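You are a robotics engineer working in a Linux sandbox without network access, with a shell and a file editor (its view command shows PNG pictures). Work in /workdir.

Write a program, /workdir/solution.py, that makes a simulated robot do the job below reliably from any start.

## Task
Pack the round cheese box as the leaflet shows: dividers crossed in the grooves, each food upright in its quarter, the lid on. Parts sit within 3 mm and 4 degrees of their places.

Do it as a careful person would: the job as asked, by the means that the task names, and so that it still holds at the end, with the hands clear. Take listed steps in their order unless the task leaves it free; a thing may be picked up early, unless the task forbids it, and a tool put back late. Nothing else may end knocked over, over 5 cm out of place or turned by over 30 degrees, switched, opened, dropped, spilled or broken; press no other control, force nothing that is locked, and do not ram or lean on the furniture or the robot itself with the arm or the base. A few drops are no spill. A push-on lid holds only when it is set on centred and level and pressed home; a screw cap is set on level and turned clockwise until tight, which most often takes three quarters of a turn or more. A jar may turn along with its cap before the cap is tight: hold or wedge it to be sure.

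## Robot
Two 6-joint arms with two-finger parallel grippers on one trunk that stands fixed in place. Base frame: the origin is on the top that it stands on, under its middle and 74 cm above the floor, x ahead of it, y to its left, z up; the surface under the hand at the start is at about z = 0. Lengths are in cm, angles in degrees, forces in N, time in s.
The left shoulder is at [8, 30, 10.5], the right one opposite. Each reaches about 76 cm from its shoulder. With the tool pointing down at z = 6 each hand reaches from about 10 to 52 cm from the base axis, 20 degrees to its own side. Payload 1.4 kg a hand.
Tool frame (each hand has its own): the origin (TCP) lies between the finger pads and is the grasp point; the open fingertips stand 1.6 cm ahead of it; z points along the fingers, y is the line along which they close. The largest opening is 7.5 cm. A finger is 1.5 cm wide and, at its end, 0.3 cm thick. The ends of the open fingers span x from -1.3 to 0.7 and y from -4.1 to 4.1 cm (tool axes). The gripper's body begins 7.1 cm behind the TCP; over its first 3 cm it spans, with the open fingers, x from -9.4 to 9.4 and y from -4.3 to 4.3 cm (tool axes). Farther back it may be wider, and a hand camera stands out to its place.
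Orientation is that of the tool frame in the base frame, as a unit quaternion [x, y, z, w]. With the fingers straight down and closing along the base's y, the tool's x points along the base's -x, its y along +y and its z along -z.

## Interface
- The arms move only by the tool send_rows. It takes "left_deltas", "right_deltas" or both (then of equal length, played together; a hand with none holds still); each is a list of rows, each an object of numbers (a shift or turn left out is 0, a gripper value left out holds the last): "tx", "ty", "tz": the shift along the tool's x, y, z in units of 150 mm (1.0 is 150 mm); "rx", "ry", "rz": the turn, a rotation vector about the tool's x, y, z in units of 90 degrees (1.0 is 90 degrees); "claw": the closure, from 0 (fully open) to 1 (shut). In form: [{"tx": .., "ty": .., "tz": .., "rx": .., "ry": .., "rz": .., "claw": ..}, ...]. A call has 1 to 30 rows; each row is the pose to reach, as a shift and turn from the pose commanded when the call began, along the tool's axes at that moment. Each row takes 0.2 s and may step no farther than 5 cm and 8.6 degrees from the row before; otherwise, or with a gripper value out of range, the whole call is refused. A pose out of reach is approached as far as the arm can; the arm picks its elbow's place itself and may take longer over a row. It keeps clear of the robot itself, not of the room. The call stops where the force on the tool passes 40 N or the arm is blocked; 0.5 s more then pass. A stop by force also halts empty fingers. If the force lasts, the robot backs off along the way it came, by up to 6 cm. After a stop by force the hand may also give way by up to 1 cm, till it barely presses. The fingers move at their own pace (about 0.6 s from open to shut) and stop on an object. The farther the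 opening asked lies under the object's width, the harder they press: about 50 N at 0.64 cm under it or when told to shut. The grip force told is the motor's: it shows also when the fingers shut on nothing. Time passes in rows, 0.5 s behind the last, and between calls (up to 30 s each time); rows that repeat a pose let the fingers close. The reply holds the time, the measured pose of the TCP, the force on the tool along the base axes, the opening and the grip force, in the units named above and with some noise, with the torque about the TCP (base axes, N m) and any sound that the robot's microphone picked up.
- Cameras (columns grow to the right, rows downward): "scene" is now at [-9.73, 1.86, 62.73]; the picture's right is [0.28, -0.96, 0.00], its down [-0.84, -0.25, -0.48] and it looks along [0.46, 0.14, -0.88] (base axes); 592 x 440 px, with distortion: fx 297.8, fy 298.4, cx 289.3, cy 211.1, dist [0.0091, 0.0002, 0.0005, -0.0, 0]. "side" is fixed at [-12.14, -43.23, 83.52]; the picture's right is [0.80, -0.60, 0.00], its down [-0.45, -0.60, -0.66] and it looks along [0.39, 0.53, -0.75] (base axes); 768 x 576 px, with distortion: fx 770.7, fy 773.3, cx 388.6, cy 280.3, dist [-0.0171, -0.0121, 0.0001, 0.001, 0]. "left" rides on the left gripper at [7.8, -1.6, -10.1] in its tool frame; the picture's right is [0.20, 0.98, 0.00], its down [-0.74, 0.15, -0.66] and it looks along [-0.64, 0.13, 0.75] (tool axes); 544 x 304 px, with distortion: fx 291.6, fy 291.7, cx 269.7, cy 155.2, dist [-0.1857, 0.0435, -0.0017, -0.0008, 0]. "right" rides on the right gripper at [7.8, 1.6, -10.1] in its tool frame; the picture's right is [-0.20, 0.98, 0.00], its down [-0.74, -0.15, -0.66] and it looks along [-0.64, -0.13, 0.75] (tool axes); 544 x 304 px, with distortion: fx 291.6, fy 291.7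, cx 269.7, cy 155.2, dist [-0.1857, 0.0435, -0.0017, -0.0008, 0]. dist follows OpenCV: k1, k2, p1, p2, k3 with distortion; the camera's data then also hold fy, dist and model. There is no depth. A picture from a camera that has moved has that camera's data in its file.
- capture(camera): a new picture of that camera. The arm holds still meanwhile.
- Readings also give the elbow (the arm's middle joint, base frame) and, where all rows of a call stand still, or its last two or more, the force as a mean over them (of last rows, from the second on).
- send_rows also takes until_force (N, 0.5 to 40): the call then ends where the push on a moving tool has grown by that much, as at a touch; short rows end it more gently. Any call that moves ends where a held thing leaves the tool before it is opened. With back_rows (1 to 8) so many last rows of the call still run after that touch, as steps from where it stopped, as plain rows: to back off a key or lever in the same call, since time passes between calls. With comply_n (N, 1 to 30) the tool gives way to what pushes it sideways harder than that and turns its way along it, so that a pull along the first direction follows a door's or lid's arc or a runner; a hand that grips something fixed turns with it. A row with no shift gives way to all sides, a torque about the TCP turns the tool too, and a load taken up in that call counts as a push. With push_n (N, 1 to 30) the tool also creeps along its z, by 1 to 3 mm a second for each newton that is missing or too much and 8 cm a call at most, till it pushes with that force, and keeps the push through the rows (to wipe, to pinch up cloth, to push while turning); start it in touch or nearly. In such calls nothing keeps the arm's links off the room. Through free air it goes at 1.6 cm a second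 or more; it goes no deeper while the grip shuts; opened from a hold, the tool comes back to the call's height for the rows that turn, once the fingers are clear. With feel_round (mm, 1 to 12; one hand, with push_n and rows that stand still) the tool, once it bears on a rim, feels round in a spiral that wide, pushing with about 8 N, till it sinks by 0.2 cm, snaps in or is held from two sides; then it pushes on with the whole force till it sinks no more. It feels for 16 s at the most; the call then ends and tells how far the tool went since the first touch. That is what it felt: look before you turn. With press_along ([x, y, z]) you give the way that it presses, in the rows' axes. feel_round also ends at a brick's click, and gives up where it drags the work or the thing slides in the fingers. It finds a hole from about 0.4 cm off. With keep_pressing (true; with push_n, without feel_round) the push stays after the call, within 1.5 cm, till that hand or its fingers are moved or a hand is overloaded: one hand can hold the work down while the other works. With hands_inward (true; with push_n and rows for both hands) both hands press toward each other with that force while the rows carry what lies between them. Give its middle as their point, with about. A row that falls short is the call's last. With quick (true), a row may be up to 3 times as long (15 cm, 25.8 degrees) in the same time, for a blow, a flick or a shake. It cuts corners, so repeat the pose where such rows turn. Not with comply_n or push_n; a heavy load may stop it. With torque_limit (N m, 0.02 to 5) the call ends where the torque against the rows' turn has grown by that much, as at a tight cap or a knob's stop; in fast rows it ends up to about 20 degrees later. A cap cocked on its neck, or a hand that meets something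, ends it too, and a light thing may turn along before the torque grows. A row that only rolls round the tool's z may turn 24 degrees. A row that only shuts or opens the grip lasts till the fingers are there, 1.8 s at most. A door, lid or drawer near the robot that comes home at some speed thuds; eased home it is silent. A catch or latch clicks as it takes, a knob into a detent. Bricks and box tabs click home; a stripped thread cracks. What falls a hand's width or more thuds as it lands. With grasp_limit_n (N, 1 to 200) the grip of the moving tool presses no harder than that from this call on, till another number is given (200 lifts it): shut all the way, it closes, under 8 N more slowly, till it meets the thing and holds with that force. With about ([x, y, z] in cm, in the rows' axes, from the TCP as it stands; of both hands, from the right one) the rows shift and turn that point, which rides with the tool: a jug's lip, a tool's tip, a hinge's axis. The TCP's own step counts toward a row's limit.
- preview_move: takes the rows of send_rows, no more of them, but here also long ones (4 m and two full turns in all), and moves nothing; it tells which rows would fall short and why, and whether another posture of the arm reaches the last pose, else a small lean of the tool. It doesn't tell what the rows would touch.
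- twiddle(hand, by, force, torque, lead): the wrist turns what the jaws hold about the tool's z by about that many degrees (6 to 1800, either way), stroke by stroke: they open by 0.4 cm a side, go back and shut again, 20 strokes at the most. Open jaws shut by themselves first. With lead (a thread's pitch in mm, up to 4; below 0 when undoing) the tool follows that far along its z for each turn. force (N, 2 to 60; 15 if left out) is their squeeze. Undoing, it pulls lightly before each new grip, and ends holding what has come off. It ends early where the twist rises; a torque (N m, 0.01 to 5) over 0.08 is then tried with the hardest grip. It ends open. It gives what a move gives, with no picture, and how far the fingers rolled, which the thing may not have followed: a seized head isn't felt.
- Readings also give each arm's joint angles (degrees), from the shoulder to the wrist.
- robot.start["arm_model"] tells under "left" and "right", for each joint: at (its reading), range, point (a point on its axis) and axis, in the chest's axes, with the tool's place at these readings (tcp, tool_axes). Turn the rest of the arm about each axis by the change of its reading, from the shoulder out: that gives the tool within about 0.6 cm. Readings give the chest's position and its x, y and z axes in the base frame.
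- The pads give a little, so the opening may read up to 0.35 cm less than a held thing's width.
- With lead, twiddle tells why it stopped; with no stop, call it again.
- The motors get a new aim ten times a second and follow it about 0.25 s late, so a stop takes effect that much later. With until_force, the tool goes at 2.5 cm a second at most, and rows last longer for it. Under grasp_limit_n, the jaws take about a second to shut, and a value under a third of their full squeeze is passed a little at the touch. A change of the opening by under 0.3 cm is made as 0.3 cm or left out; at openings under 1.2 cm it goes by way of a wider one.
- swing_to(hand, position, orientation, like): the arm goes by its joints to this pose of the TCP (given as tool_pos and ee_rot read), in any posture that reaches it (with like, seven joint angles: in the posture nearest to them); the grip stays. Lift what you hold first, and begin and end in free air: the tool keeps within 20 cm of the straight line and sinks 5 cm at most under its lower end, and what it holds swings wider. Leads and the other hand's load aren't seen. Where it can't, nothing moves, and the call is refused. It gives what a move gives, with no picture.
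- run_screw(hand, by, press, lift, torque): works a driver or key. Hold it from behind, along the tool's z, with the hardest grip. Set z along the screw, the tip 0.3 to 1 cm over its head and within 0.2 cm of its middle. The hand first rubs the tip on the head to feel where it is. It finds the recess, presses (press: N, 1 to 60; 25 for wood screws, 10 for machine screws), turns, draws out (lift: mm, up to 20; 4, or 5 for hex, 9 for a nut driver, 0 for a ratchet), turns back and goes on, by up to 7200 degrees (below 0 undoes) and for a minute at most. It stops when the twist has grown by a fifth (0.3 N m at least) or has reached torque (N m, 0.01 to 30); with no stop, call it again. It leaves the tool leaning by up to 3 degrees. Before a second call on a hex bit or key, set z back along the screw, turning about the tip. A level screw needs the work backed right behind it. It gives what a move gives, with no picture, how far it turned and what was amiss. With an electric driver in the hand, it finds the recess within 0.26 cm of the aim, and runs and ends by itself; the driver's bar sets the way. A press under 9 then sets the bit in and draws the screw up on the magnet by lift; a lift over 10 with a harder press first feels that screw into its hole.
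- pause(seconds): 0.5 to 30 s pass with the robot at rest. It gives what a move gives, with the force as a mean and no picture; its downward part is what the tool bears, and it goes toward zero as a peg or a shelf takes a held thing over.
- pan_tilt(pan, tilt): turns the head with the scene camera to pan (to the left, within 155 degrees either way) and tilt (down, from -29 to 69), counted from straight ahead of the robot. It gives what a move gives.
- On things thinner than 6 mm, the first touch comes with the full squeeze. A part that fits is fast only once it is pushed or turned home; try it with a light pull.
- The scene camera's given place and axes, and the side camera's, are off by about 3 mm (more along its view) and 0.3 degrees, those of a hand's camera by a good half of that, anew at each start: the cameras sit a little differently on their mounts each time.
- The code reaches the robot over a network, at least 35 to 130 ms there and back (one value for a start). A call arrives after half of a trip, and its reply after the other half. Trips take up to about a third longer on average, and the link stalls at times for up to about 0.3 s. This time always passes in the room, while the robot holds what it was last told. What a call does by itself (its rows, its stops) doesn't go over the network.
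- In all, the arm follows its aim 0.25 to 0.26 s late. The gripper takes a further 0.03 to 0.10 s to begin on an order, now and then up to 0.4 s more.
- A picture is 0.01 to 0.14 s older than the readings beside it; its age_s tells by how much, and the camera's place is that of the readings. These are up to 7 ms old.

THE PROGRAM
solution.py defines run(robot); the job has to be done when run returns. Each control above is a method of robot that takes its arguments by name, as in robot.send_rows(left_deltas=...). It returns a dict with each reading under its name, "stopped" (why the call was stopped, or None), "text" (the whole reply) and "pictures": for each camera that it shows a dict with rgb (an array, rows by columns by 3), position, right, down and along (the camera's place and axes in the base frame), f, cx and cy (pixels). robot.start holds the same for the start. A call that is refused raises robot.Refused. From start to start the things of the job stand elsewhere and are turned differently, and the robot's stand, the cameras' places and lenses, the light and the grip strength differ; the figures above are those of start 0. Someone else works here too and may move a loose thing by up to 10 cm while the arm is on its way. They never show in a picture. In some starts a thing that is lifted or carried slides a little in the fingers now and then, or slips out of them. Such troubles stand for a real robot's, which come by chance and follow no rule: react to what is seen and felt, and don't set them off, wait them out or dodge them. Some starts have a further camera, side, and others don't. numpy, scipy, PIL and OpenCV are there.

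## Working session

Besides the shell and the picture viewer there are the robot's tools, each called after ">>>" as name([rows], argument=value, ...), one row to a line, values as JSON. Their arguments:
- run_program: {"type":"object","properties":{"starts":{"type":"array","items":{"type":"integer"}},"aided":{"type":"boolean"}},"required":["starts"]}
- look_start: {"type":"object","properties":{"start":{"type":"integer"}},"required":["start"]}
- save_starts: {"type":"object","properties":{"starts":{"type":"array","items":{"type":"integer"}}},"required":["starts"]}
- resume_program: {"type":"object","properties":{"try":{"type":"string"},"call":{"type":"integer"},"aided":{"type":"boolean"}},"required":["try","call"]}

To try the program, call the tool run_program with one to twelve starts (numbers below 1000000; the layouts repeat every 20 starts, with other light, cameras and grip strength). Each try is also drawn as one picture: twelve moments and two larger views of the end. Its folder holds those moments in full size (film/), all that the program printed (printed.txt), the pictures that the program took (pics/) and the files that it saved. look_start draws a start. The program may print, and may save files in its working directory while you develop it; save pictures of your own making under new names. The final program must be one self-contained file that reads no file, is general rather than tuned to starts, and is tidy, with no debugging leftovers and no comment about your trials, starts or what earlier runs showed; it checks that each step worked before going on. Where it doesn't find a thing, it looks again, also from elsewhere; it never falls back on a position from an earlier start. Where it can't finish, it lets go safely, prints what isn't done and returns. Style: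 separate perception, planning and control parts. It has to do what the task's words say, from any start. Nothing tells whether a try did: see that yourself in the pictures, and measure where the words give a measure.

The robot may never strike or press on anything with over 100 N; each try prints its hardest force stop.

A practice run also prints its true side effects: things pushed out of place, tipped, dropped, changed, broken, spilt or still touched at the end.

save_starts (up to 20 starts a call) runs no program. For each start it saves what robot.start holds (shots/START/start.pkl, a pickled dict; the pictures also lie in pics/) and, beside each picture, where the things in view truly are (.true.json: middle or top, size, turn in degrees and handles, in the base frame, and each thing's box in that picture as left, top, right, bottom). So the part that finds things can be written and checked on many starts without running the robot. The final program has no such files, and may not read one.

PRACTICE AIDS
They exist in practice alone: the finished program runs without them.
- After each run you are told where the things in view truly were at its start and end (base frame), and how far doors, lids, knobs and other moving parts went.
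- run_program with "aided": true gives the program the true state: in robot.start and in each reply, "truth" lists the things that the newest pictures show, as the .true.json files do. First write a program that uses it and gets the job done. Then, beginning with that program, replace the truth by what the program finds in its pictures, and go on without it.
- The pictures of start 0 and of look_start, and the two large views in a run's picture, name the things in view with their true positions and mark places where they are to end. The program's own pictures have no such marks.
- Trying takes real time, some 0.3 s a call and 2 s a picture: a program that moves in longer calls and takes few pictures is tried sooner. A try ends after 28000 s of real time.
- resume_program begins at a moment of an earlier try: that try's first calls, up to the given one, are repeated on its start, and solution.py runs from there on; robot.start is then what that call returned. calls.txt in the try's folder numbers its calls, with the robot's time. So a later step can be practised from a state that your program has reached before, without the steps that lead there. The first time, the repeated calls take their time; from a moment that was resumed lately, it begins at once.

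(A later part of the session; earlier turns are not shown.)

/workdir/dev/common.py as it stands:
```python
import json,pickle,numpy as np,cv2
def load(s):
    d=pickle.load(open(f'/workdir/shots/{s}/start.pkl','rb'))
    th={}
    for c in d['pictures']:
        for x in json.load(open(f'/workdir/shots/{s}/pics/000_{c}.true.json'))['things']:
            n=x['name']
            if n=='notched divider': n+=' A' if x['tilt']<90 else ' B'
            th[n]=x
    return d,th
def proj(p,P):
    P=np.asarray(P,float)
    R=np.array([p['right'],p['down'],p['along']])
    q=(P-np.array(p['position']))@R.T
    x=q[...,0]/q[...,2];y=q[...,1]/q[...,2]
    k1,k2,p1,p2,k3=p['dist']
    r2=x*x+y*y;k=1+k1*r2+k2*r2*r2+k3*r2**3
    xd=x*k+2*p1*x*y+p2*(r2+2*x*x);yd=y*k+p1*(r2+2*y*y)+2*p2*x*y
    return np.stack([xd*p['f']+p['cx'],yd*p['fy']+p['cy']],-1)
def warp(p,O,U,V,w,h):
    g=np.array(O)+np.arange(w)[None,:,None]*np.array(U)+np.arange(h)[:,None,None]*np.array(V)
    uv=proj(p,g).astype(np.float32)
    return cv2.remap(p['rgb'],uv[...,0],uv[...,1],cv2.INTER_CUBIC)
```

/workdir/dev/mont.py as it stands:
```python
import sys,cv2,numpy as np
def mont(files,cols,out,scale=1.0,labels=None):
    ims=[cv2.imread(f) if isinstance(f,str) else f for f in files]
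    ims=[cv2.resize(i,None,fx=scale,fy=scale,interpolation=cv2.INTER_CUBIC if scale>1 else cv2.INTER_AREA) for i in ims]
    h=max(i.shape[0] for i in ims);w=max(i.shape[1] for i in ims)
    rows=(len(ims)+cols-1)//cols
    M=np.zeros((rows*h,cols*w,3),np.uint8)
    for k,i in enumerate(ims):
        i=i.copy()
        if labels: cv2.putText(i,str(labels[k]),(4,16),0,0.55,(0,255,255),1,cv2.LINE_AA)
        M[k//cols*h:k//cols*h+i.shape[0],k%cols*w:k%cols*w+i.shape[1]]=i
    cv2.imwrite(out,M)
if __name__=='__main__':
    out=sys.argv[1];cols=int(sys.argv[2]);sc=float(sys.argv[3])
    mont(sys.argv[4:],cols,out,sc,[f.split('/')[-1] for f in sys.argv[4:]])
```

View /workdir/dev/m0.png

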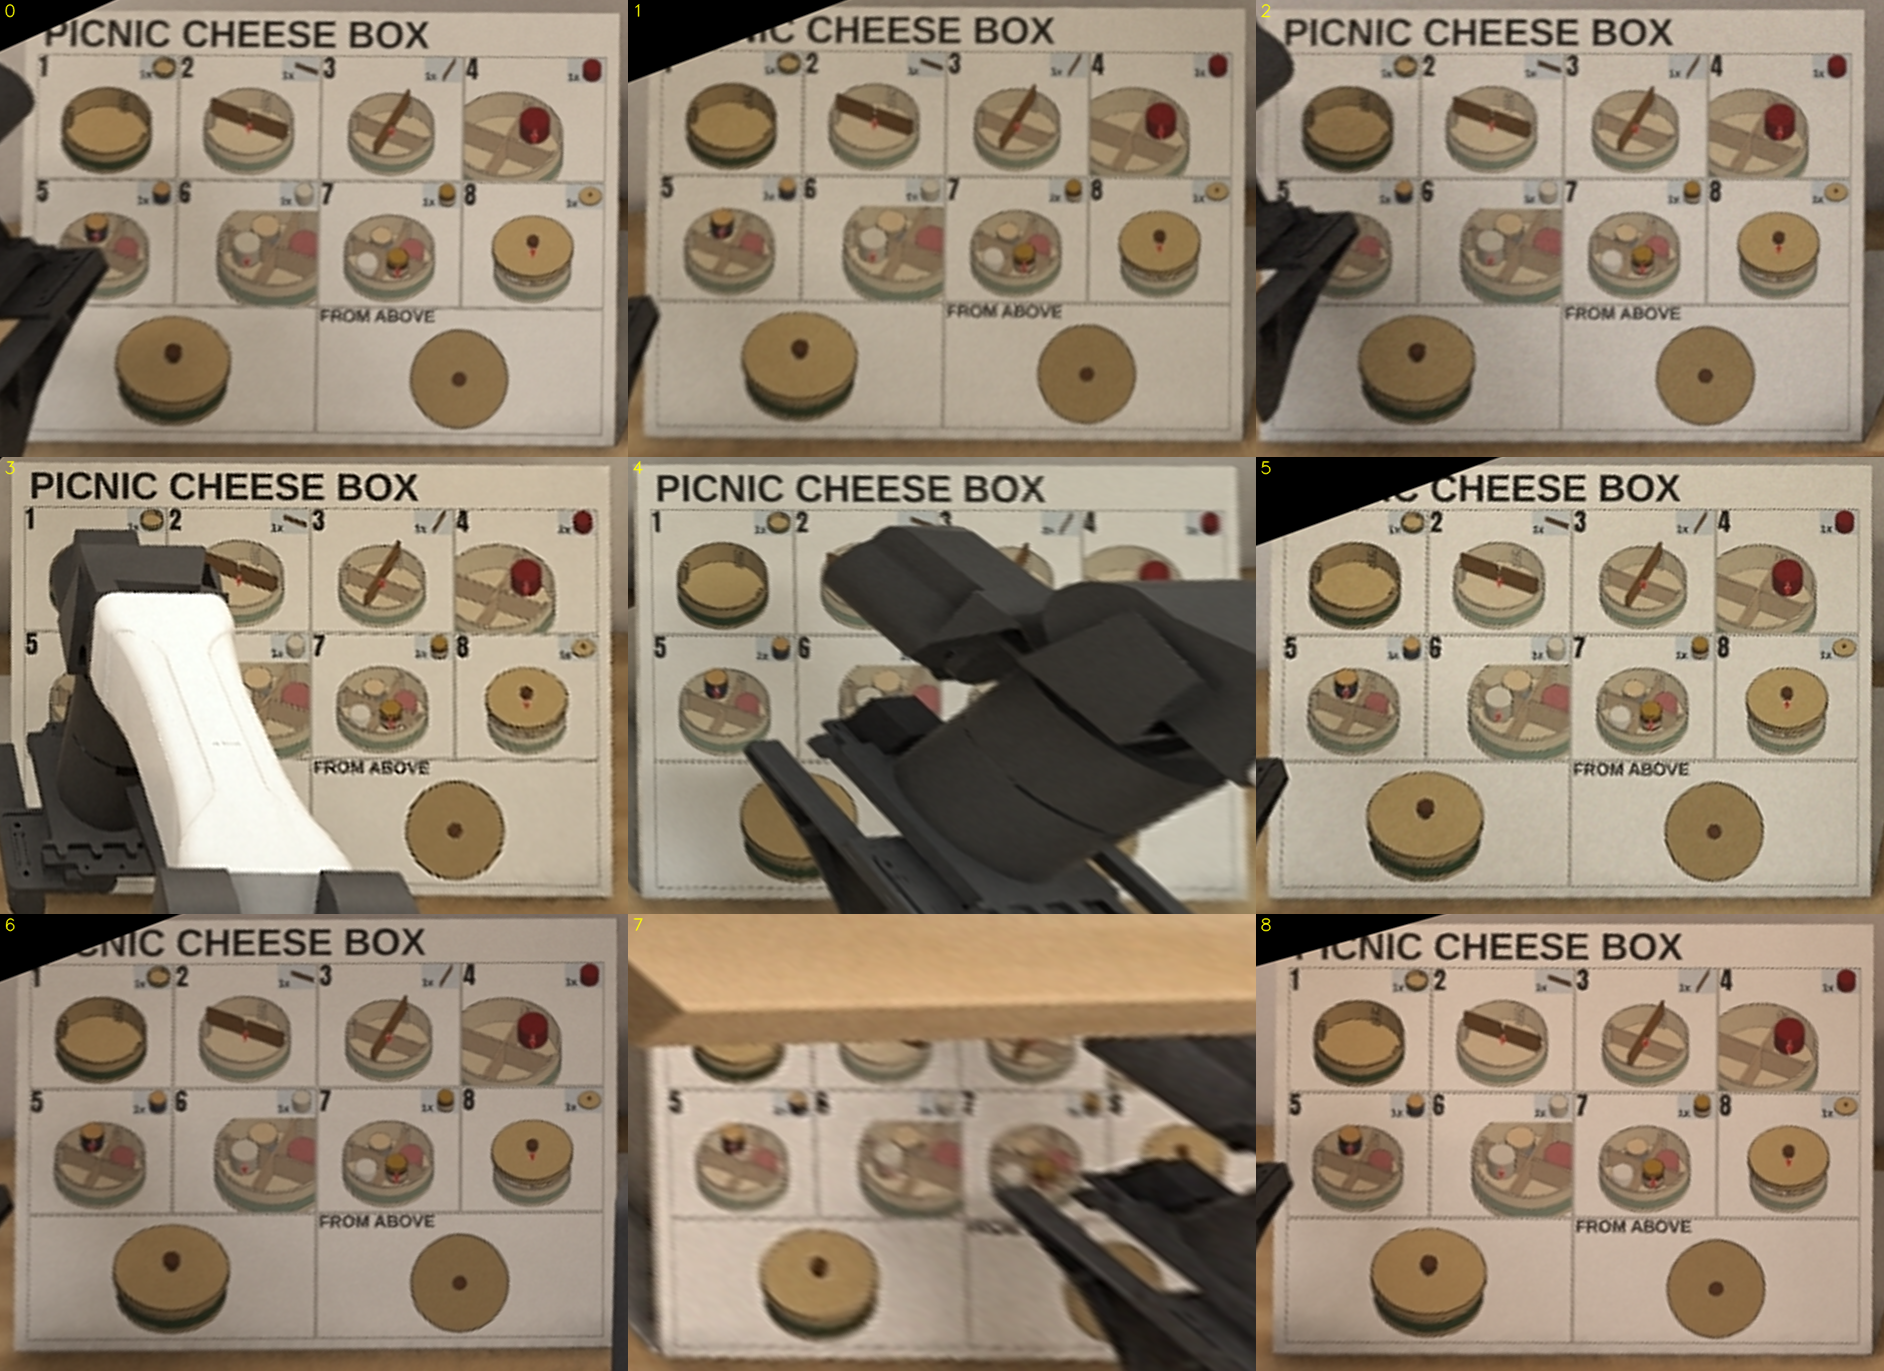

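```bash
cd /workdir/dev; cat > kin.py <<'E'
import numpy as np
from scipy.spatial.transform import Rotation as Rot
def pose(R=None,p=(0,0,0)):
    T=np.eye(4)
    if R is not None: T[:3,:3]=R
    T[:3,3]=p
    return T
def inv(T):
    return pose(T[:3,:3].T,-T[:3,:3].T@T[:3,3])
def rot(v):
    return Rot.from_rotvec(v).as_matrix()
def rotz(d): return rot([0,0,np.radians(d)])
def roty(d): return rot([0,np.radians(d),0])
def rotx(d): return rot([np.radians(d),0,0])
DOWN=np.diag([-1.,1,-1])
def tool(p,yaw=0,pitch=0,roll=0):
    "yaw: heading the camera looks to; pitch>0 fingers point forward"
    return pose(rotz(yaw)@roty(-pitch)@rotx(roll)@DOWN,p)
class Kin:
    def __init__(s,start,hand):
        m=start['arm_model'][hand]
        s.idx=[0,1,3,4,5,6]
        c=np.array(start['chest position'])
        s.q0=np.array(m['at'])[s.idx];s.lim=np.array(m['range'])[s.idx]
        s.pt=np.array(m['point'])[s.idx]+c;s.ax=np.array(m['axis'])[s.idx]
        s.ax/=np.linalg.norm(s.ax,axis=1)[:,None]
        s.T0=pose(Rot.from_matrix(np.array(m['tool_axes']).T).as_matrix(),np.array(m['tcp'])+c)
    def fk(s,q,jac=False):
        T=np.eye(4);A=[];P=[]
        for i in range(6):
            A.append(T[:3,:3]@s.ax[i]);P.append(T[:3,:3]@s.pt[i]+T[:3,3])
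            R=rot(s.ax[i]*np.radians(q[i]-s.q0[i]))
            T=T@pose(R,s.pt[i]-R@s.pt[i])
        T=T@s.T0
        if not jac: return T
        A=np.array(A);P=np.array(P)
        return T,np.vstack([np.cross(A,T[:3,3]-P).T,A.T]),P
    def ik(s,T,q=None,margin=0):
        if q is None:
            q=s.q0.copy()
            d=T[:3,3]-T[:3,2]*20-s.pt[0]
            q[0]=np.degrees(np.arctan2(d[1],d[0]))*s.ax[0,2]
            F=s.fk(q)
            a=F[:3,:3].T@T[:3,0]
            q[5]=np.clip(np.degrees(np.arctan2(a[1],a[0]))*np.sign(s.ax[5]@s.T0[:3,2]),-110,110)
        q=np.array(q,float)
        W=np.array([1,1,1,20,20,20.])
        for it in range(60):
            F,J,_=s.fk(q,True)
            e=np.r_[T[:3,3]-F[:3,3],Rot.from_matrix(T[:3,:3]@F[:3,:3].T).as_rotvec()]*W
            if np.linalg.norm(e)<1e-3: break
            J=J*W[:,None]
            dq=np.degrees(J.T@np.linalg.solve(J@J.T+np.eye(6)*0.5,e))
            dq*=min(1,20/np.abs(dq).max())
            q=np.clip(q+dq,s.lim[:,0]+margin,s.lim[:,1]-margin)
        return q,np.linalg.norm(e)
E
cat > reach.py <<'E'
from common import *
from kin import *
d,th=load(0)
K=Kin(d,'left')
np.set_printoptions(precision=0,suppress=True)
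for yaw in (0,90):
  for pitch in (0,15,30,45):
    print('rel yaw',yaw,'pitch',pitch)
    for z in (3,8,12,16,20,25):
        ok=[r for r in range(8,76,2) if K.ik(tool([6+r,30,z],yaw,pitch),margin=2)[1]<0.05]
        print('  z',z,(min(ok),max(ok)) if ok else None)
E
python3 reach.py
```

```text
rel yaw 0 pitch 0
  z 3 (8, 44)
  z 8 (8, 42)
  z 12 (8, 38)
  z 16 (16, 30)
  z 20 None
  z 25 None
rel yaw 0 pitch 15
  z 3 (8, 52)
  z 8 (8, 50)
  z 12 (8, 48)
  z 16 (10, 44)
  z 20 (16, 38)
  z 25 None
rel yaw 0 pitch 30
  z 3 (10, 58)
  z 8 (10, 56)
  z 12 (10, 54)
  z 16 (10, 52)
  z 20 (10, 50)
  z 25 (16, 44)
rel yaw 0 pitch 45
  z 3 (16, 66)
  z 8 (16, 64)
  z 12 (16, 62)
  z 16 (16, 60)
  z 20 (16, 58)
  z 25 (16, 54)
rel yaw 90 pitch 0
  z 3 (8, 50)
  z 8 (8, 46)
  z 12 (12, 42)
  z 16 (20, 34)
  z 20 None
  z 25 None
rel yaw 90 pitch 15
  z 3 (8, 48)
  z 8 (8, 46)
  z 12 (14, 40)
  z 16 (22, 32)
  z 20 None
  z 25 None
rel yaw 90 pitch 30
  z 3 (12, 48)
  z 8 (12, 44)
  z 12 (18, 38)
  z 16 None
  z 20 None
  z 25 None
rel yaw 90 pitch 45
  z 3 (26, 46)
  z 8 (26, 40)
  z 12 None
  z 16 None
  z 20 None
  z 25 None
```

```bash
cd /workdir/dev; cat > xl.py <<'E'
import pickle
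class Log:
    def __init__(s,robot):
        s.r=robot;s.start=robot.start;s.Refused=robot.Refused;s.log=[('start',{},robot.start)]
    def __getattr__(s,n):
        f=getattr(s.r,n)
        def g(*a,**k):
            o=f(*a,**k);s.log.append((n,k or a,o));return o
        return g
    def save(s): pickle.dump(s.log,open('log.pkl','wb'))
def read(o,h): return pose(Rot.from_quat(o[h+'_ee_rot']).as_matrix(),o[h+'_tool_pos'])
def show(T): 
    e=Rot.from_matrix(T[:3,:3]@DOWN).as_euler('ZYX',degrees=True)
    return '[%.2f %.2f %.2f | y%.1f p%.1f r%.1f]'%(*T[:3,3],e[0],-e[1],e[2])
class XArm:
    def __init__(s,r,h):
        s.r=r;s.h=h;s.cmd=read(r.start,h);s.K=Kin(r.start,h);s.o=r.start
    def swing(s,T):
        s.o=s.r.swing_to(hand=s.h,position=list(map(float,T[:3,3])),orientation=list(map(float,Rot.from_matrix(T[:3,:3]).as_quat())))
        s.cmd=T.copy();print('swing',s.h,show(T),'->',show(read(s.o,s.h)),s.o['stopped'],s.o['time']);return s.o
    def move(s,T,claw=None,step=2.0,hold=0,**k):
        D=inv(s.cmd)@T;v=Rot.from_matrix(D[:3,:3]).as_rotvec();t=D[:3,3]
        n=int(max(1,np.ceil(np.linalg.norm(t)/step),np.ceil(np.degrees(np.linalg.norm(v))/6)))
        rows=[]
        for f in list(np.arange(1,n+1)/n)+[1]*hold:
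            row=dict(zip(('tx','ty','tz','rx','ry','rz'),map(float,np.r_[t*f/15,v*f/(np.pi/2)])))
            if claw is not None: row['claw']=claw
            rows.append(row)
        s.o=s.r.send_rows(**{s.h+'_deltas':rows},**k);s.cmd=T.copy()
        print('move',s.h,show(T),'->',show(read(s.o,s.h)),s.o['stopped'],s.o['time'],s.o[s.h+'_wrist_force'],s.o[s.h+'_grip_width'],s.o[s.h+'_finger_force']);return s.o
def truth(o):
    th={}
    for x in o['truth']['things'] if isinstance(o['truth'],dict) else o['truth']:
        n=x['name']
        if n=='notched divider': n+=' A' if x['tilt']<90 else ' B'
        th[n]=x
    return th
E
cat > x1.py <<'E'
def run(robot):
    r=Log(robot)
    try:
        print(type(robot.start['truth']), str(robot.start['truth'])[:300])
        L=XArm(r,'left');R=XArm(r,'right')
        b=np.array([28.3,14.6,0])
        o=L.swing(tool(b+[2,0,12],0,0));print(o['text'],list(o),list(o['pictures']))
        r.capture(camera='left')
        o=L.move(tool(b+[6,0,14],0,0));print(o['text'],list(o),list(o['pictures']))
        o=r.capture(camera='left');print(o['text'])
        L.move(tool(b+[0,0,8],0,0));r.capture(camera='left')
        L.move(tool(b+[0,0,8],28,0));r.capture(camera='left')
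        L.move(tool(b+[0,0,8],-62,0));r.capture(camera='left')
        L.move(tool(b+[0,0,14],-62,0));r.capture(camera='left')
        # leaflet
        L.swing(tool([40,26,20],0,25));r.capture(camera='left')
        for y in (26,16,6,0):
            L.move(tool([45,y,21],0,28),claw=0);r.capture(camera='left')
        L.move(tool([40,10,22],0,28))
        L.swing(tool([30,42,11],0,0));r.capture(camera='left')
        L.move(tool([22,42,8],0,30));r.capture(camera='left')
        R.swing(tool([36,-12,11],0,0));r.capture(camera='right')
        R.move(tool([33,-12,8],0,20));r.capture(camera='right')
        R.move(tool([37,-12,8],90,0));r.capture(camera='right')
        R.move(tool([24,-12,12],60,0));r.capture(camera='right')
        R.move(tool([24,-12,9],0,0));r.capture(camera='right')
    finally: r.save()
E
cat kin.py xl.py x1.py > ../solution.py
```

```text
(no output)
```

>>> run_program(starts=[0], aided=true)

```text
start 0: the program ran to its end; ended at 34 s after 37 calls; force stops 0; side effects: none; picture: runs/002_start0/film.png
truly, at the start (base frame, cm): round cheese box middle [28.3, 14.6, 2.8], turned -62.0 degrees; notched divider middle [35.5, -11.7, 2.6], turned -90.0 degrees; notched divider middle [40.0, -11.7, 2.6], turned -90.0 degrees; waxed cheddar truckle middle [19.3, -16.6, 2.3], turned -90.0 degrees; cracker stack middle [19.3, -6.6, 2.5], turned -90.0 degrees; herb goat cheese middle [28.0, -16.6, 2.2], turned -90.0 degrees; fig chutney jar middle [28.0, -6.6, 2.6], turned -90.0 degrees; round box lid middle [29.3, 42.5, 2.4], turned -91.0 degrees; lid tray middle [29.3, 42.5, 0.6], turned -91.0 degrees; picnic cheese box leaflet middle [56.8, 14.6, 13.3], turned -93.0 degrees; picnic tray middle [28.8, -11.6, 1.0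], turned -90.0 degrees
truly, at the end (base frame, cm): round cheese box middle [28.3, 14.6, 2.8], turned -62.0 degrees; notched divider middle [35.5, -11.7, 2.6], turned -90.0 degrees; notched divider middle [40.0, -11.7, 2.6], turned -90.0 degrees; waxed cheddar truckle middle [19.3, -16.6, 2.3], turned -90.0 degrees; cracker stack middle [19.3, -6.6, 2.5], turned -90.0 degrees; herb goat cheese middle [28.0, -16.6, 2.2], turned -90.0 degrees; fig chutney jar middle [28.0, -6.6, 2.6], turned -90.0 degrees; round box lid middle [29.3, 42.5, 2.4], turned -91.0 degrees; picnic tray middle [28.8, -11.6, 1.0], turned -90.0 degrees; lid tray middle [29.3, 42.5, 0.6], turned -91.0 degrees; picnic cheese box leaflet middle [56.8, 14.6, 13.3], turned -93.0 degrees; green napkin middle [17.9, 84.6, 2.0], its own corners [[8.5, 80.9, 0.1], [13.8, 91.7, 0.1], [15.7, 88.2, 2.9], [27.3, 74.1, 0.1]], 25% lying open
ft_tool_pos', 'left_ee_rot', 'left_wrist_force', 'left_wrist_torque', 'left_grip_width', 'left_finger_force', 'left_joint angles', 'left_elbow', 'right_tool_pos', 'right_ee_rot', 'right_wrist_force', 'right_wrist_torque', 'right_grip_width', 'right_finger_force', 'right_joint angles', 'right_elbow', "left joints allow a turn about the tool's z of", 'chest position', 'chest axes', 'head pan, tilt', 'truth', 'pictures'] []
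taken
move left [28.30 14.60 8.00 | y0.0 p-0.0 r0.0] -> [28.33 14.57 8.03 | y0.0 p-0.5 r0.0] None 4.1 [3.6, -1.4, 1.3] 7.51 0.1
move left [28.30 14.60 8.00 | y28.0 p-0.0 r0.0] -> [28.35 14.53 7.98 | y27.7 p-0.2 r-0.1] None 5.8 [4.2, -1.9, 0.9] 7.51 0.2
move left [28.30 14.60 8.00 | y-62.0 p-0.0 r0.0] -> [28.43 14.56 7.99 | y-61.5 p0.1 r-0.1] None 9.5 [2.0, -0.6, 0.5] 7.51 0.0
move left [28.30 14.60 14.00 | y-62.0 p-0.0 r0.0] -> [28.29 14.75 13.76 | y-61.6 p-0.3 r-0.3] None 10.8 [-0.4, 0.3, -1.5] 7.51 0.1
swing left [40.00 26.00 20.00 | y0.0 p25.0 r0.0] -> [39.93 25.88 19.57 | y-1.0 p24.2 r0.2] None 12.0
move left [45.00 26.00 21.00 | y0.0 p28.0 r0.0] -> [44.89 25.88 21.06 | y-0.3 p28.0 r0.1] None 13.3 [5.5, -1.0, 3.4] 7.51 0.0
move left [45.00 16.00 21.00 | y0.0 p28.0 r0.0] -> [44.83 16.15 21.02 | y-0.2 p28.1 r-0.2] None 15.0 [-4.8, 3.1, -4.5] 7.51 0.1
move left [45.00 6.00 21.00 | y0.0 p28.0 r0.0] -> [44.94 6.34 21.27 | y-0.1 p28.2 r-0.2] None 16.6 [4.2, -3.4, 3.4] 7.51 0.1
move left [45.00 0.00 21.00 | y0.0 p28.0 r0.0] -> [44.82 4.13 21.57 | y0.1 p28.8 r-0.7] None 17.7 [0.9, -0.4, 1.5] 7.51 0.1
move left [40.00 10.00 22.00 | y0.0 p28.0 r0.0] -> [40.05 14.03 21.79 | y-0.2 p28.2 r0.2] None 19.6 [2.3, -1.8, -0.5] 7.51 0.0
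swing left [30.00 42.00 11.00 | y0.0 p-0.0 r0.0] -> [30.40 42.11 11.10 | y0.1 p0.5 r0.3] None 21.0
move left [22.00 42.00 8.00 | y0.0 p30.0 r0.0] -> [22.13 42.05 8.16 | y0.1 p29.8 r0.1] None 22.7 [0.6, -2.6, 0.3] 7.51 0.0
swing right [36.00 -12.00 11.00 | y0.0 p-0.0 r0.0] -> [36.16 -11.96 11.20 | y0.1 p0.1 r0.3] None 23.9
move right [33.00 -12.00 8.00 | y0.0 p20.0 r0.0] -> [33.02 -12.06 7.97 | y0.2 p19.8 r0.1] None 25.3 [4.4, 2.3, 1.2] 7.51 0.1
move right [37.00 -12.00 8.00 | y90.0 p-0.0 r0.0] -> [37.00 -12.07 8.02 | y89.4 p0.2 r-0.2] None 29.2 [-2.9, -1.8, -1.5] 7.51 0.1
move right [24.00 -12.00 12.00 | y60.0 p-0.0 r0.0] -> [24.20 -11.89 11.87 | y60.0 p0.1 r0.1] None 31.3 [3.2, 1.0, -0.5] 7.51 0.1
move right [24.00 -12.00 9.00 | y0.0 p-0.0 r0.0] -> [23.98 -11.91 9.03 | y0.3 p-0.2 r0.0] None 34.0 [-0.3, 1.6, 1.0] 7.51 0.0
```

```bash
cd /workdir; ls runs/002_start0 runs/002_start0/pics | head -70 | tr '\n' ' '; head -c 3800 runs/002_start0/printed.txt; head -8 runs/002_start0/calls.txt | cut -c1-200; python3 -c "
import pickle
l=pickle.load(open('runs/002_start0/log.pkl','rb'))
print(l[2][2].keys())
for n,k,o in l:
  if n=='send_rows' and abs(o['time']-17.7)<.1: print(o['text'])
"; python3 dev/mont.py dev/m0.png 3 1.1 $(ls runs/002_start0/pics/*.png | grep -v 000_)
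```

```text
runs/002_start0: calls.txt film film.png log.pkl pics printed.txt solution.py  runs/002_start0/pics: 000_left.json 000_left.png 000_right.json 000_right.png 000_scene.json 000_scene.png 000_side.json 000_side.png 002_left.json 002_left.png 004_left.json 004_left.png 006_left.json 006_left.png 009_left.json 009_left.png 011_left.json 011_left.png 013_left.json 013_left.png 016_left.json 016_left.png 018_left.json 018_left.png 020_left.json 020_left.png 023_left.json 023_left.png 025_left.json 025_left.png 028_left.json 028_left.png 031_left.json 031_left.png 033_right.json 033_right.png 035_right.json 035_right.png 038_right.json 038_right.png 040_right.json 040_right.png 042_right.json 042_right.png <class 'list'> [{'name': 'round cheese box', 'centre': [28.3, 14.6, 2.8], 'size': [17.4, 17.4, 5.6], 'yaw': -62.0, 'tilt': 0, 'foot_top_z': [0.0, 5.6]}, {'name': 'notched divider', 'centre': [35.5, -11.7, 2.6], 'size': [16.4, 0.4, 4.4], 'yaw': -90.0, 'tilt': 0, 'foot_top_z': [0.4, 4.8]}, {'name': 'notched divider'
swing left [30.30 14.60 12.00 | y0.0 p-0.0 r0.0] -> [30.59 14.53 11.93 | y0.2 p-0.1 r-0.1] None 1.1
time: 1.1
left_tool_pos: [30.59, 14.53, 11.93]
left_ee_rot: [-0.002, 1.0, -0.001, -0.001]
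left_wrist_force: [4.0, -0.3, 1.5]
left_wrist_torque: [-0.02, 0.08, -0.06]
left_grip_width: 7.51
left_finger_force: 0.0
left_joint angles: [28.0, 12.3, 0.0, 92.2, 75.5, 89.9, 28.2]
left_elbow: [12.71, 26.39, 36.31]
right_tool_pos: [39.63, -29.68, 12.21]
right_ee_rot: [0.0, 1.0, 0.002, -0.013]
right_wrist_force: [2.0, 1.1, 0.4]
right_wrist_torque: [-0.02, -0.01, -0.01]
right_grip_width: 7.51
right_finger_force: 0.0
right_joint angles: [0.4, 25.8, 0.0, 73.7, 81.9, 89.7, 0.4]
right_elbow: [19.5, -29.9, 34.3]
chest position: [0.02, 0.02, 10.5]
chest axes: [[1.0, 0.0, 0.0], [0.0, 1.0, 0.0], [0.0, 0.0, 1.0]]
head pan, tilt: [16.5, 61.1] ['stopped', 'text', 'time', 'left_tool_pos', 'left_ee_rot', 'left_wrist_force', 'left_wrist_torque', 'left_grip_width', 'left_finger_force', 'left_joint angles', 'left_elbow', 'right_tool_pos', 'right_ee_rot', 'right_wrist_force', 'right_wrist_torque', 'right_grip_width', 'right_finger_force', 'right_joint angles', 'right_elbow', 'chest position', 'chest axes', 'head pan, tilt', 'truth', 'pictures'] []
move left [34.30 14.60 14.00 | y0.0 p-0.0 r0.0] -> [34.09 14.46 14.05 | y0.2 p-0.1 r-0.1] None 2.4 [-6.2, 3.8, -3.4] 7.51 0.0
time: 2.4
left_tool_pos: [34.09, 14.46, 14.05]
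left_ee_rot: [-0.002, 1.0, -0.001, -0.001]
left_wrist_force: [-6.2, 3.8, -3.4]
left_wrist_torque: [-0.06, -0.06, 0.0]
left_grip_width: 7.51
left_finger_force: 0.0
left_joint angles: [25.5, 19.8, 0.0, 77.7, 82.5, 89.8, 25.6]
left_elbow: [15.9, 25.31, 35.3]
right_tool_pos: [39.63, -29.66, 12.2]
right_ee_rot: [0.0, 1.0, 0.002, -0.013]
right_wrist_force: [0.0, 0.1, -0.2]
right_wrist_torque: [0.01, -0.02, 0.02]
right_grip_width: 7.51
right_finger_force: 0.0
right_joint angles: [0.4, 25.9, 0.0, 73.7, 81.9, 89.7, 0.4]
right_elbow: [19.5, -29.9, 34.3]
left joints allow a turn about the tool's z of: [150.0, -90.0]
chest position: [0.02, 0.02, 10.5]
chest axes: [[1.0, 0.0, 0.0], [0.0, 1.0, 0.0], [0.0, 0.0, 1.0]]
head pan, tilt: [16.5, 61.1] ['stopped', 'text', 'time', 'left_tool_pos', 'left_ee_rot', 'left_wrist_force', 'left_wrist_torque', 'left_grip_width', 'left_finger_force', 'left_joint angles', 'left_elbow', 'right_tool_pos', 'right_ee_rot', 'right_wrist_force', 'right_wrist_torque', 'right_grip_width', 'right_finger_force', 'right_joint angles', 'right_elbow', "left joints allow a turn about the tool's z of", 'chest position', 'chest axes', 'head pan, tilt', 'truth', 'pictures'] []
taken
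move left [28.30 14.60 8.00 | y0.0 p-0.0 r0.0] -> [28.33 14.57 8.03 | y0.0 p-0.5 r0.0] None 4.1 [3.6, -1.4, 1.3] 7.51 0.1
move left [28.30 14.60 8.00 | y28.0 p-0.0 r0.0] -> [28.35 14.53 7.98 | y27.7 p-0.2 r-0.1] None 5.8 [4.2, -1.9, 0.9] 7.51 0.2
move left [28.30 14.60 8.00 | y-62.0 p-0.0 r0.0] -> [28.43 14.56 7.99 | y-61.5 p0.1 r-0.1] None 9.5 [2.0, -0.6, 0.5] 7.51 0.0
move left [28.30 14.60 14.00 | y-62.0 p-0.0 r0.0] -> [28.29 14.75 13.76 | y-61.6 p-0.3 r-0.3] None 10.8 [-0.4, 0.3, -1.5] 7.51 0.1
swing left [40.00 26.00 20.00 | y0.0 p25.0 r0.0] -> [39.93 25.88 19.57 | y-1.0 p24.2 r0.2] None 12.0
move left [45.00 26.00 21.00 | y0.0 p28.0 r0.0] -> [44.89 25.88 21.06 | y-0.3 p28.0 r0.1] None 13.3 [5.5, -1.0, 3.4] 7.51 0.0
move left [45.00 16.00 21.00 | y0.0 p28.0 r0.0] -> [44.83 16.15 21.02 | y-0.2 p28.1 r-0.2] None 15.0 [-4.8, 3.1, -4.5] 7.51 0.1
move left [45.1 1.1 s swing_to
2 1.2 s capture
3 2.4 s send_rows
4 2.5 s capture
5 4.1 s send_rows
6 4.2 s capture
7 5.8 s send_rows
8 5.9 s capture
dict_keys(['stopped', 'text', 'taken', 'truth', 'pictures'])
time: 17.7
left_tool_pos: [44.82, 4.13, 21.57]
left_ee_rot: [0.001, 0.969, -0.006, 0.249]
left_wrist_force: [0.9, -0.4, 1.5]
left_wrist_torque: [0.0, 0.05, -0.05]
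left_grip_width: 7.51
left_finger_force: 0.1
left_joint angles: [36.5, 42.8, 0.0, 24.1, 88.9, 106.0, 32.9]
left_elbow: [22.01, 18.09, 29.9]
left hand out of reach, approached as far as the arm can: row 2 (row 2: joint 4 at its end (1 is at the shoulder); short by 2.1 cm and 0.0 degrees)
right_tool_pos: [39.64, -29.64, 12.18]
right_ee_rot: [0.0, 1.0, 0.002, -0.013]
right_wrist_force: [0.3, 0.4, 0.2]
right_wrist_torque: [0.02, -0.01, 0.0]
right_grip_width: 7.51
right_finger_force: 0.1
right_joint angles: [0.4, 25.9, 0.0, 73.7, 81.9, 89.7, 0.4]
right_elbow: [19.5, -29.9, 34.3]
left joints allow a turn about the tool's z of: [0.0, -80.0]
chest position: [0.02, 0.02, 10.5]
chest axes: [[1.0, 0.0, 0.0], [0.0, 1.0, 0.0], [0.0, 0.0, 1.0]]
head pan, tilt: [16.5, 61.1]
```

View /workdir/dev/m0.png

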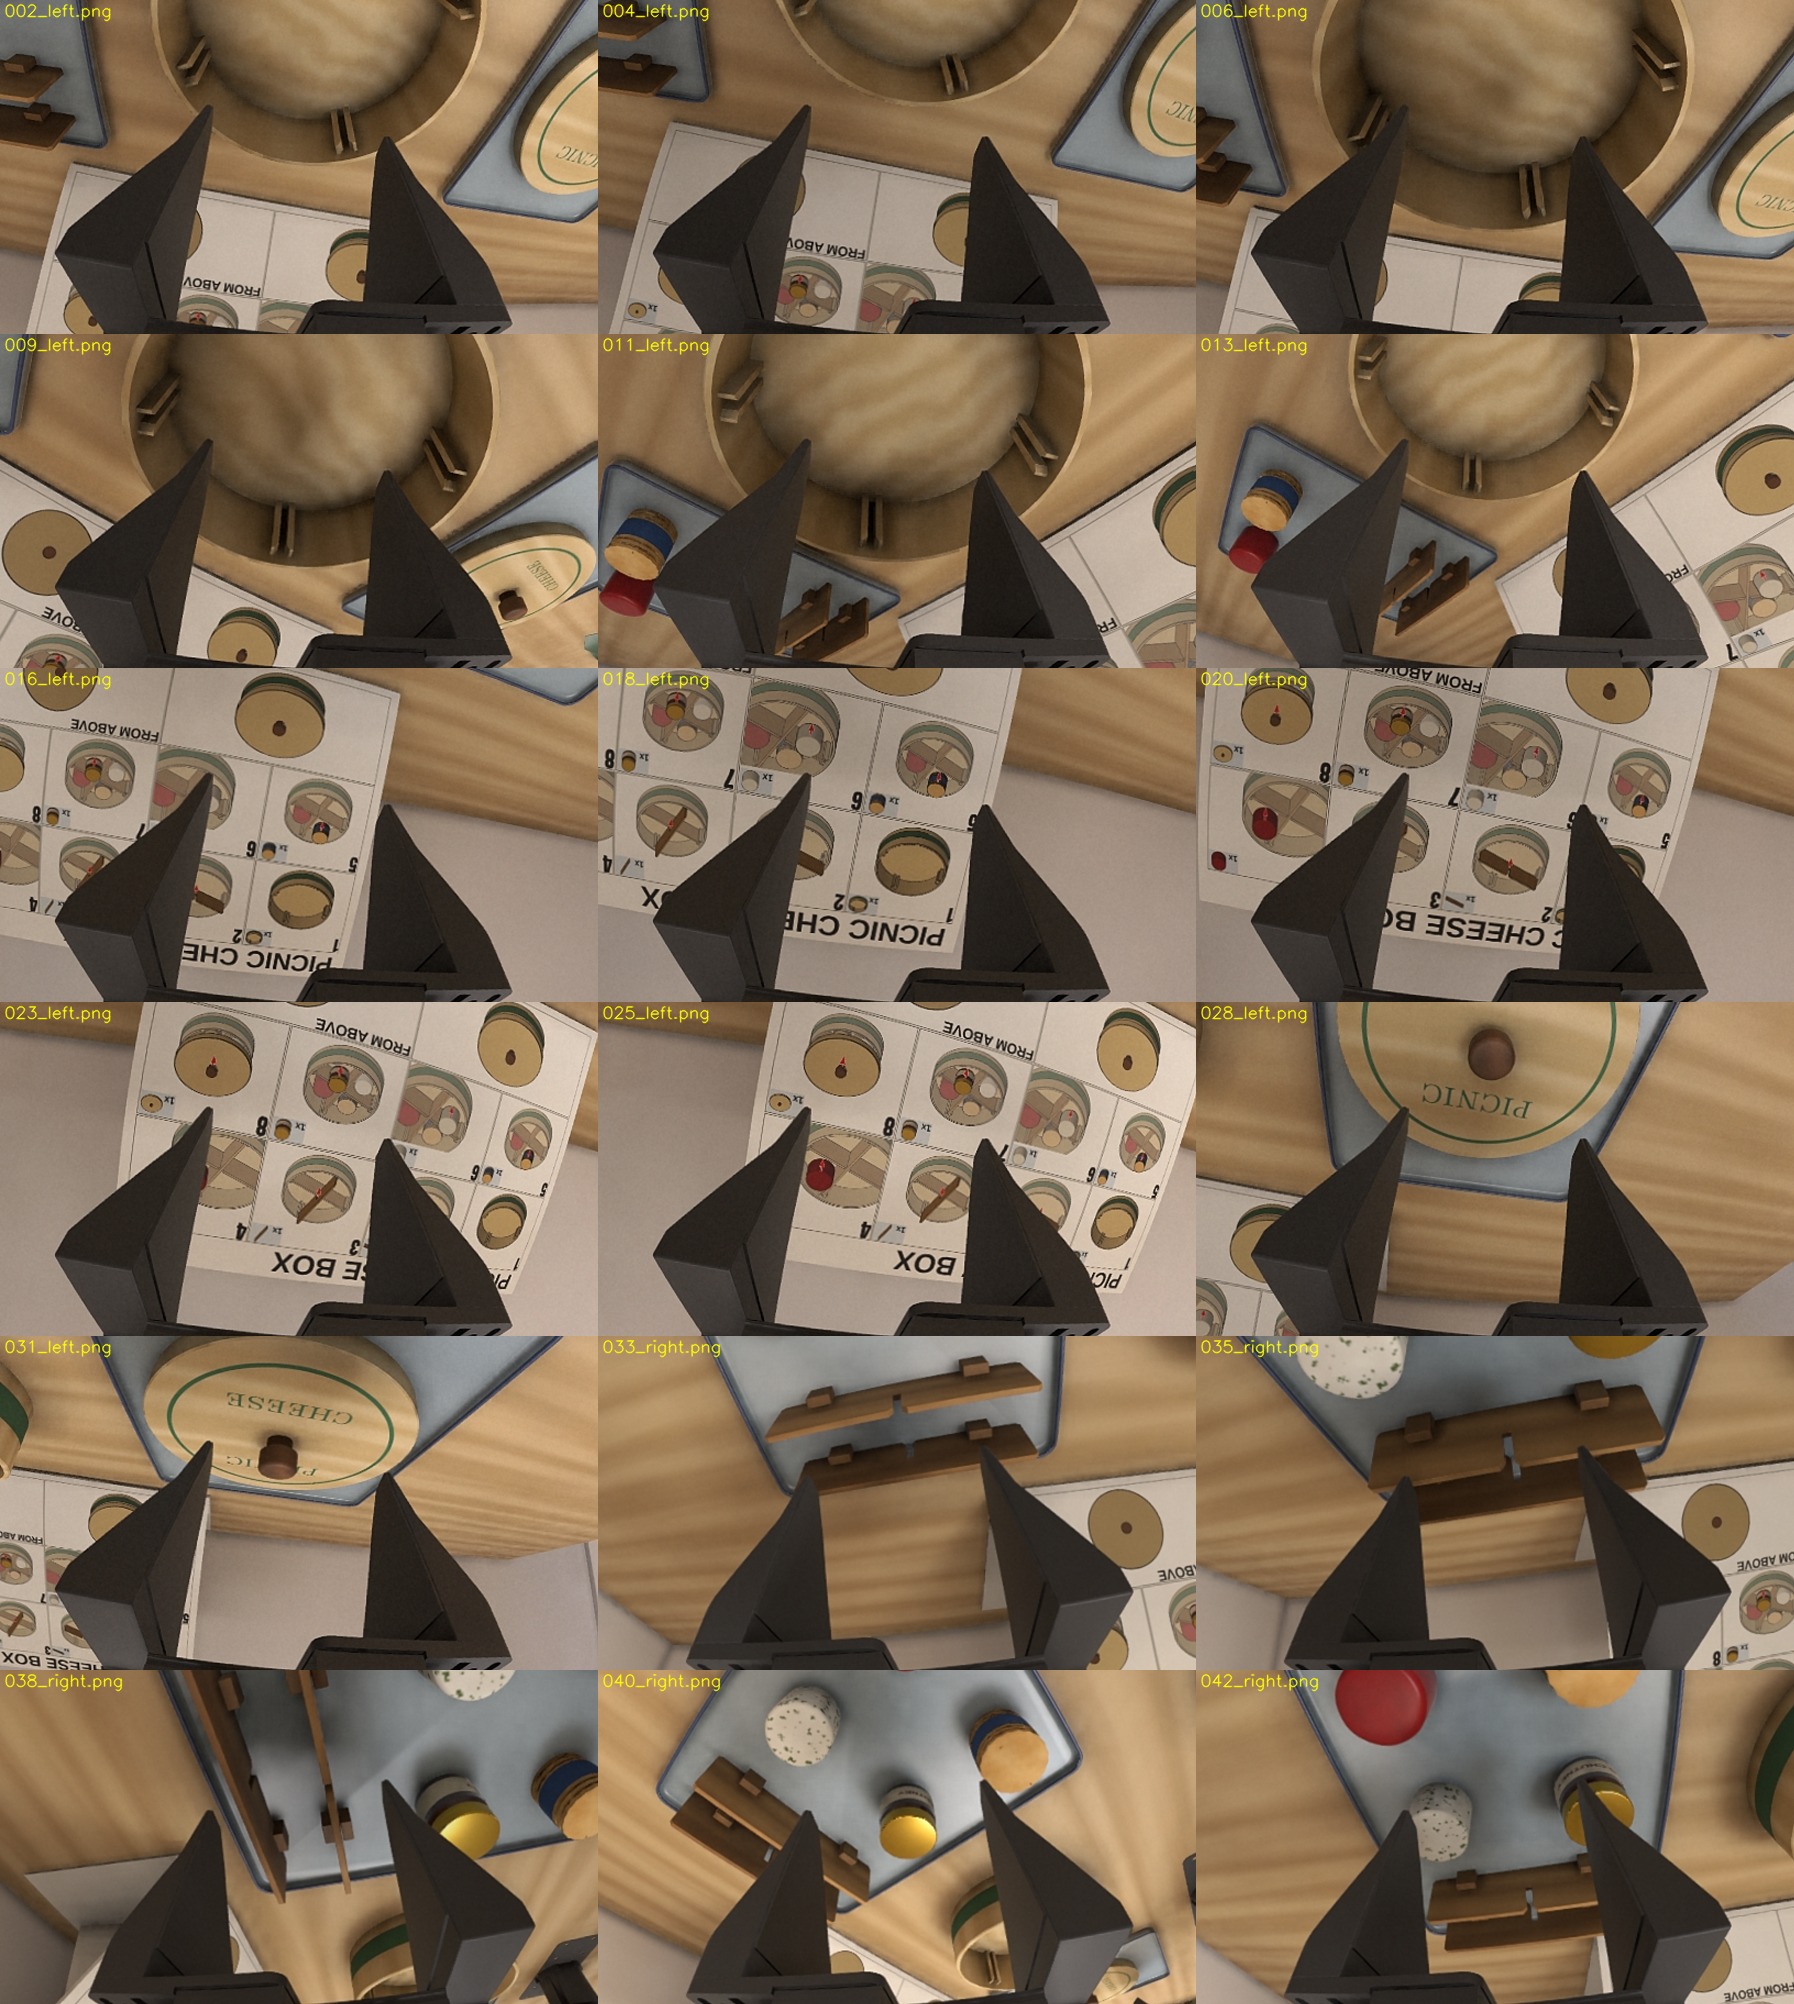

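```bash
cd /workdir/dev; python3 -c "
from mont import *
P='../runs/002_start0/pics/'
def c(f,x,y,w,h,s): return cv2.resize(cv2.imread(P+f)[y:y+h,x:x+w],None,fx=s,fy=s,interpolation=cv2.INTER_CUBIC)
a=[c('009_left.png',225,140,70,80,7),c('009_left.png',370,85,70,80,7),c('009_left.png',105,25,70,80,7)]
b=c('035_right.png',140,20,294,160,5)
top=np.hstack(a);cv2.imwrite('z.png',np.vstack([top,b]))
"
```

```text
(no output)
```

View /workdir/dev/z.png

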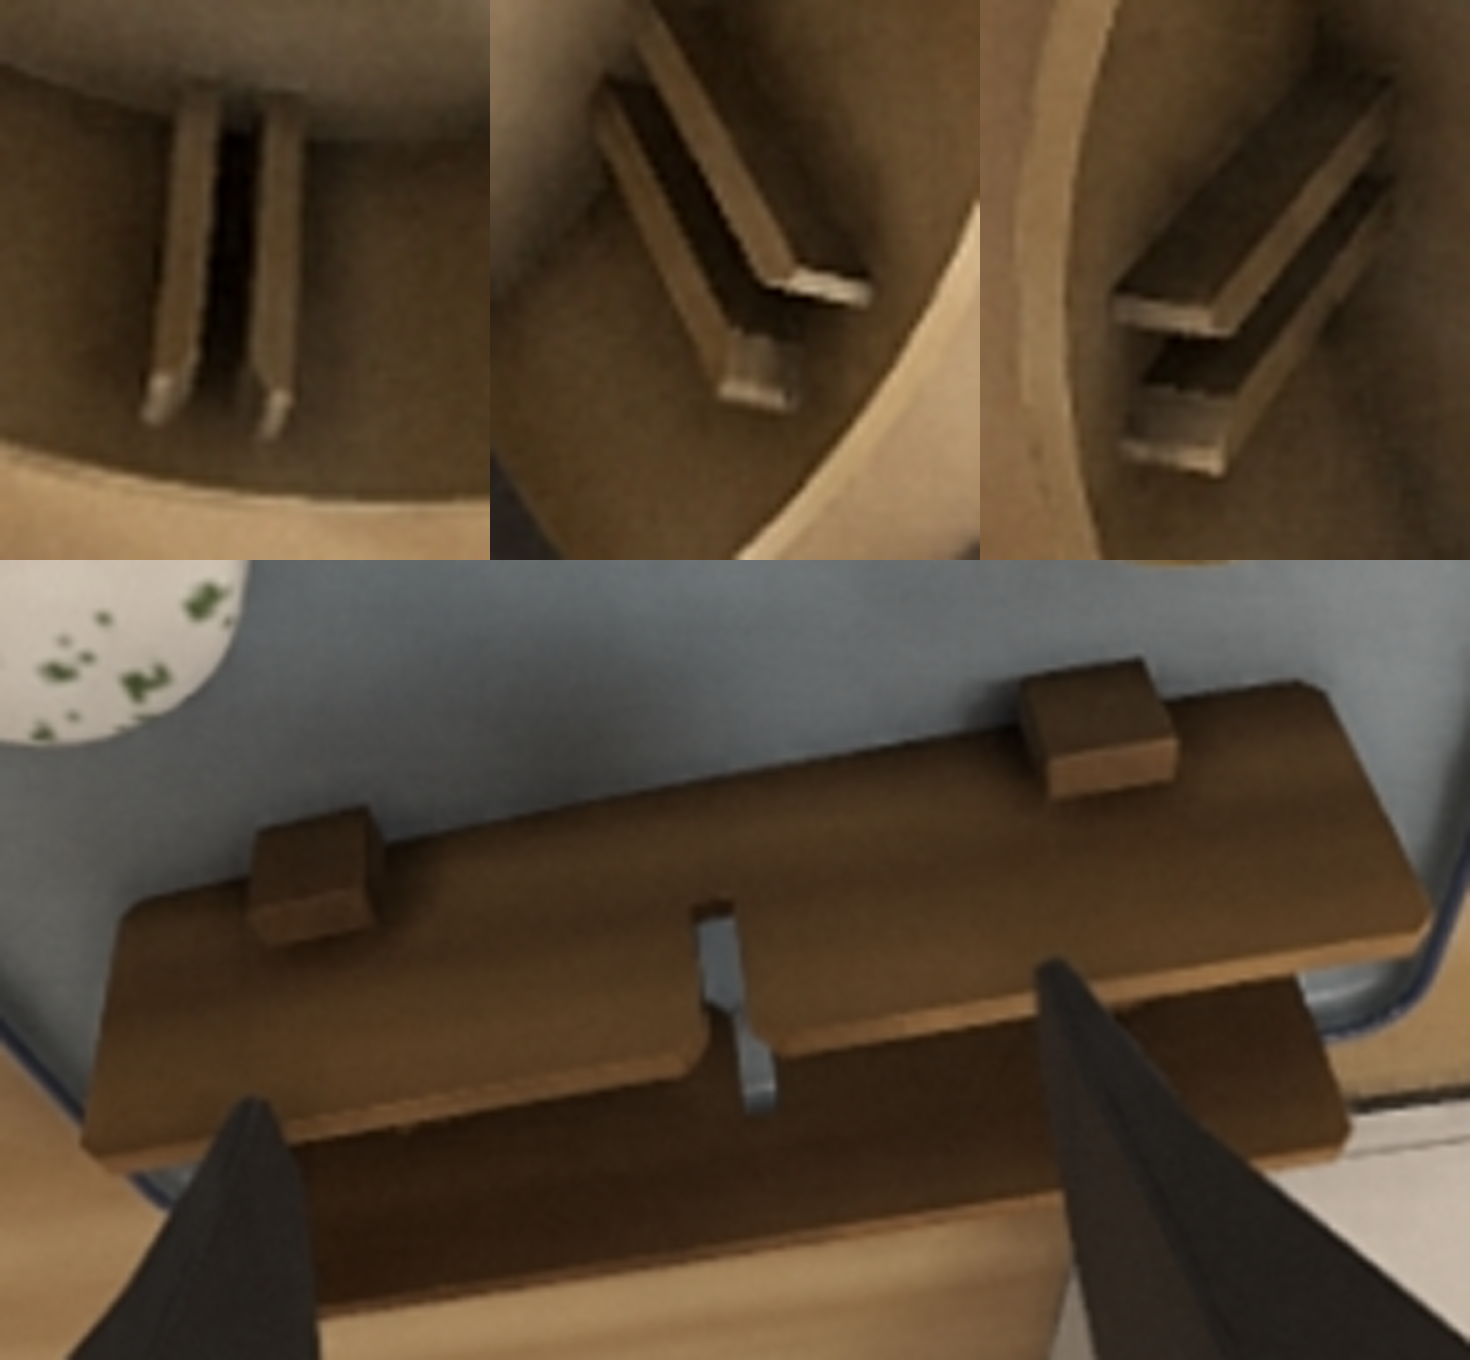

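```bash
cd /workdir/dev; cat >> xl.py <<'E'
def campose(p):
    return pose(Rot.from_matrix(np.array([p['right'],p['down'],p['along']]).T).as_matrix(),p['position'])
def handeye(start,h): return inv(read(start,h))@campose(start['pictures'][h])
E
cat > x2.py <<'E'
def run(robot):
    r=Log(robot)
    try:
        L=XArm(r,'left');R=XArm(r,'right')
        th=truth(robot.start)
        b=np.array(th['round cheese box']['centre']);b[2]=0
        lf=th['picnic cheese box leaflet'];a=np.radians(lf['yaw'])
        u=np.array([np.cos(a),np.sin(a),0]);n=np.array([-u[1],u[0],0])
        c=np.array(lf['centre']);c[2]=0
        bot=c-n*9.65;top=c+n*5.0+[0,0,26.5];v=(bot-top)/np.linalg.norm(bot-top)
        H=handeye(robot.start,'left')
        first=True
        for (pu,pv) in ((-14.7,17),(-3.2,17),(5.3,17),(14.4,8.5)):
          for du in (-0.7,0.7):
            P=top+u*(pu+du)+v*pv
            T=tool([0,0,0],-8,27);C=T@H
            d=C[:3,:3]@[0,-0.2,1];d/=np.linalg.norm(d)
            T[:3,3]=P-d*17.5-C[:3,3]
            if L.K.ik(T,margin=1)[1]>0.05: print('skip',pu);continue
            L.swing(T) if first else L.move(T)
            first=False
            r.capture(camera='left')
        L.swing(tool([28,2,10],0,0))
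        for claw in (0,0.35,0.7,1.0):
            L.move(L.cmd,claw=claw,hold=4);r.capture(camera='left')
        L.move(L.cmd,claw=0.35,hold=4)
        R.swing(tool([26,-14,11],80,42))
        for yaw in (0,45,-45,-90):
            L.move(tool([28,4,11],yaw,0));r.capture(camera='right');r.capture(camera='side')
        L.move(L.cmd,claw=0,hold=3)
        R.swing(tool([30,-30,12],0,0))
    finally: r.save()
E
cat kin.py xl.py x2.py > ../solution.py
```

```text
(no output)
```

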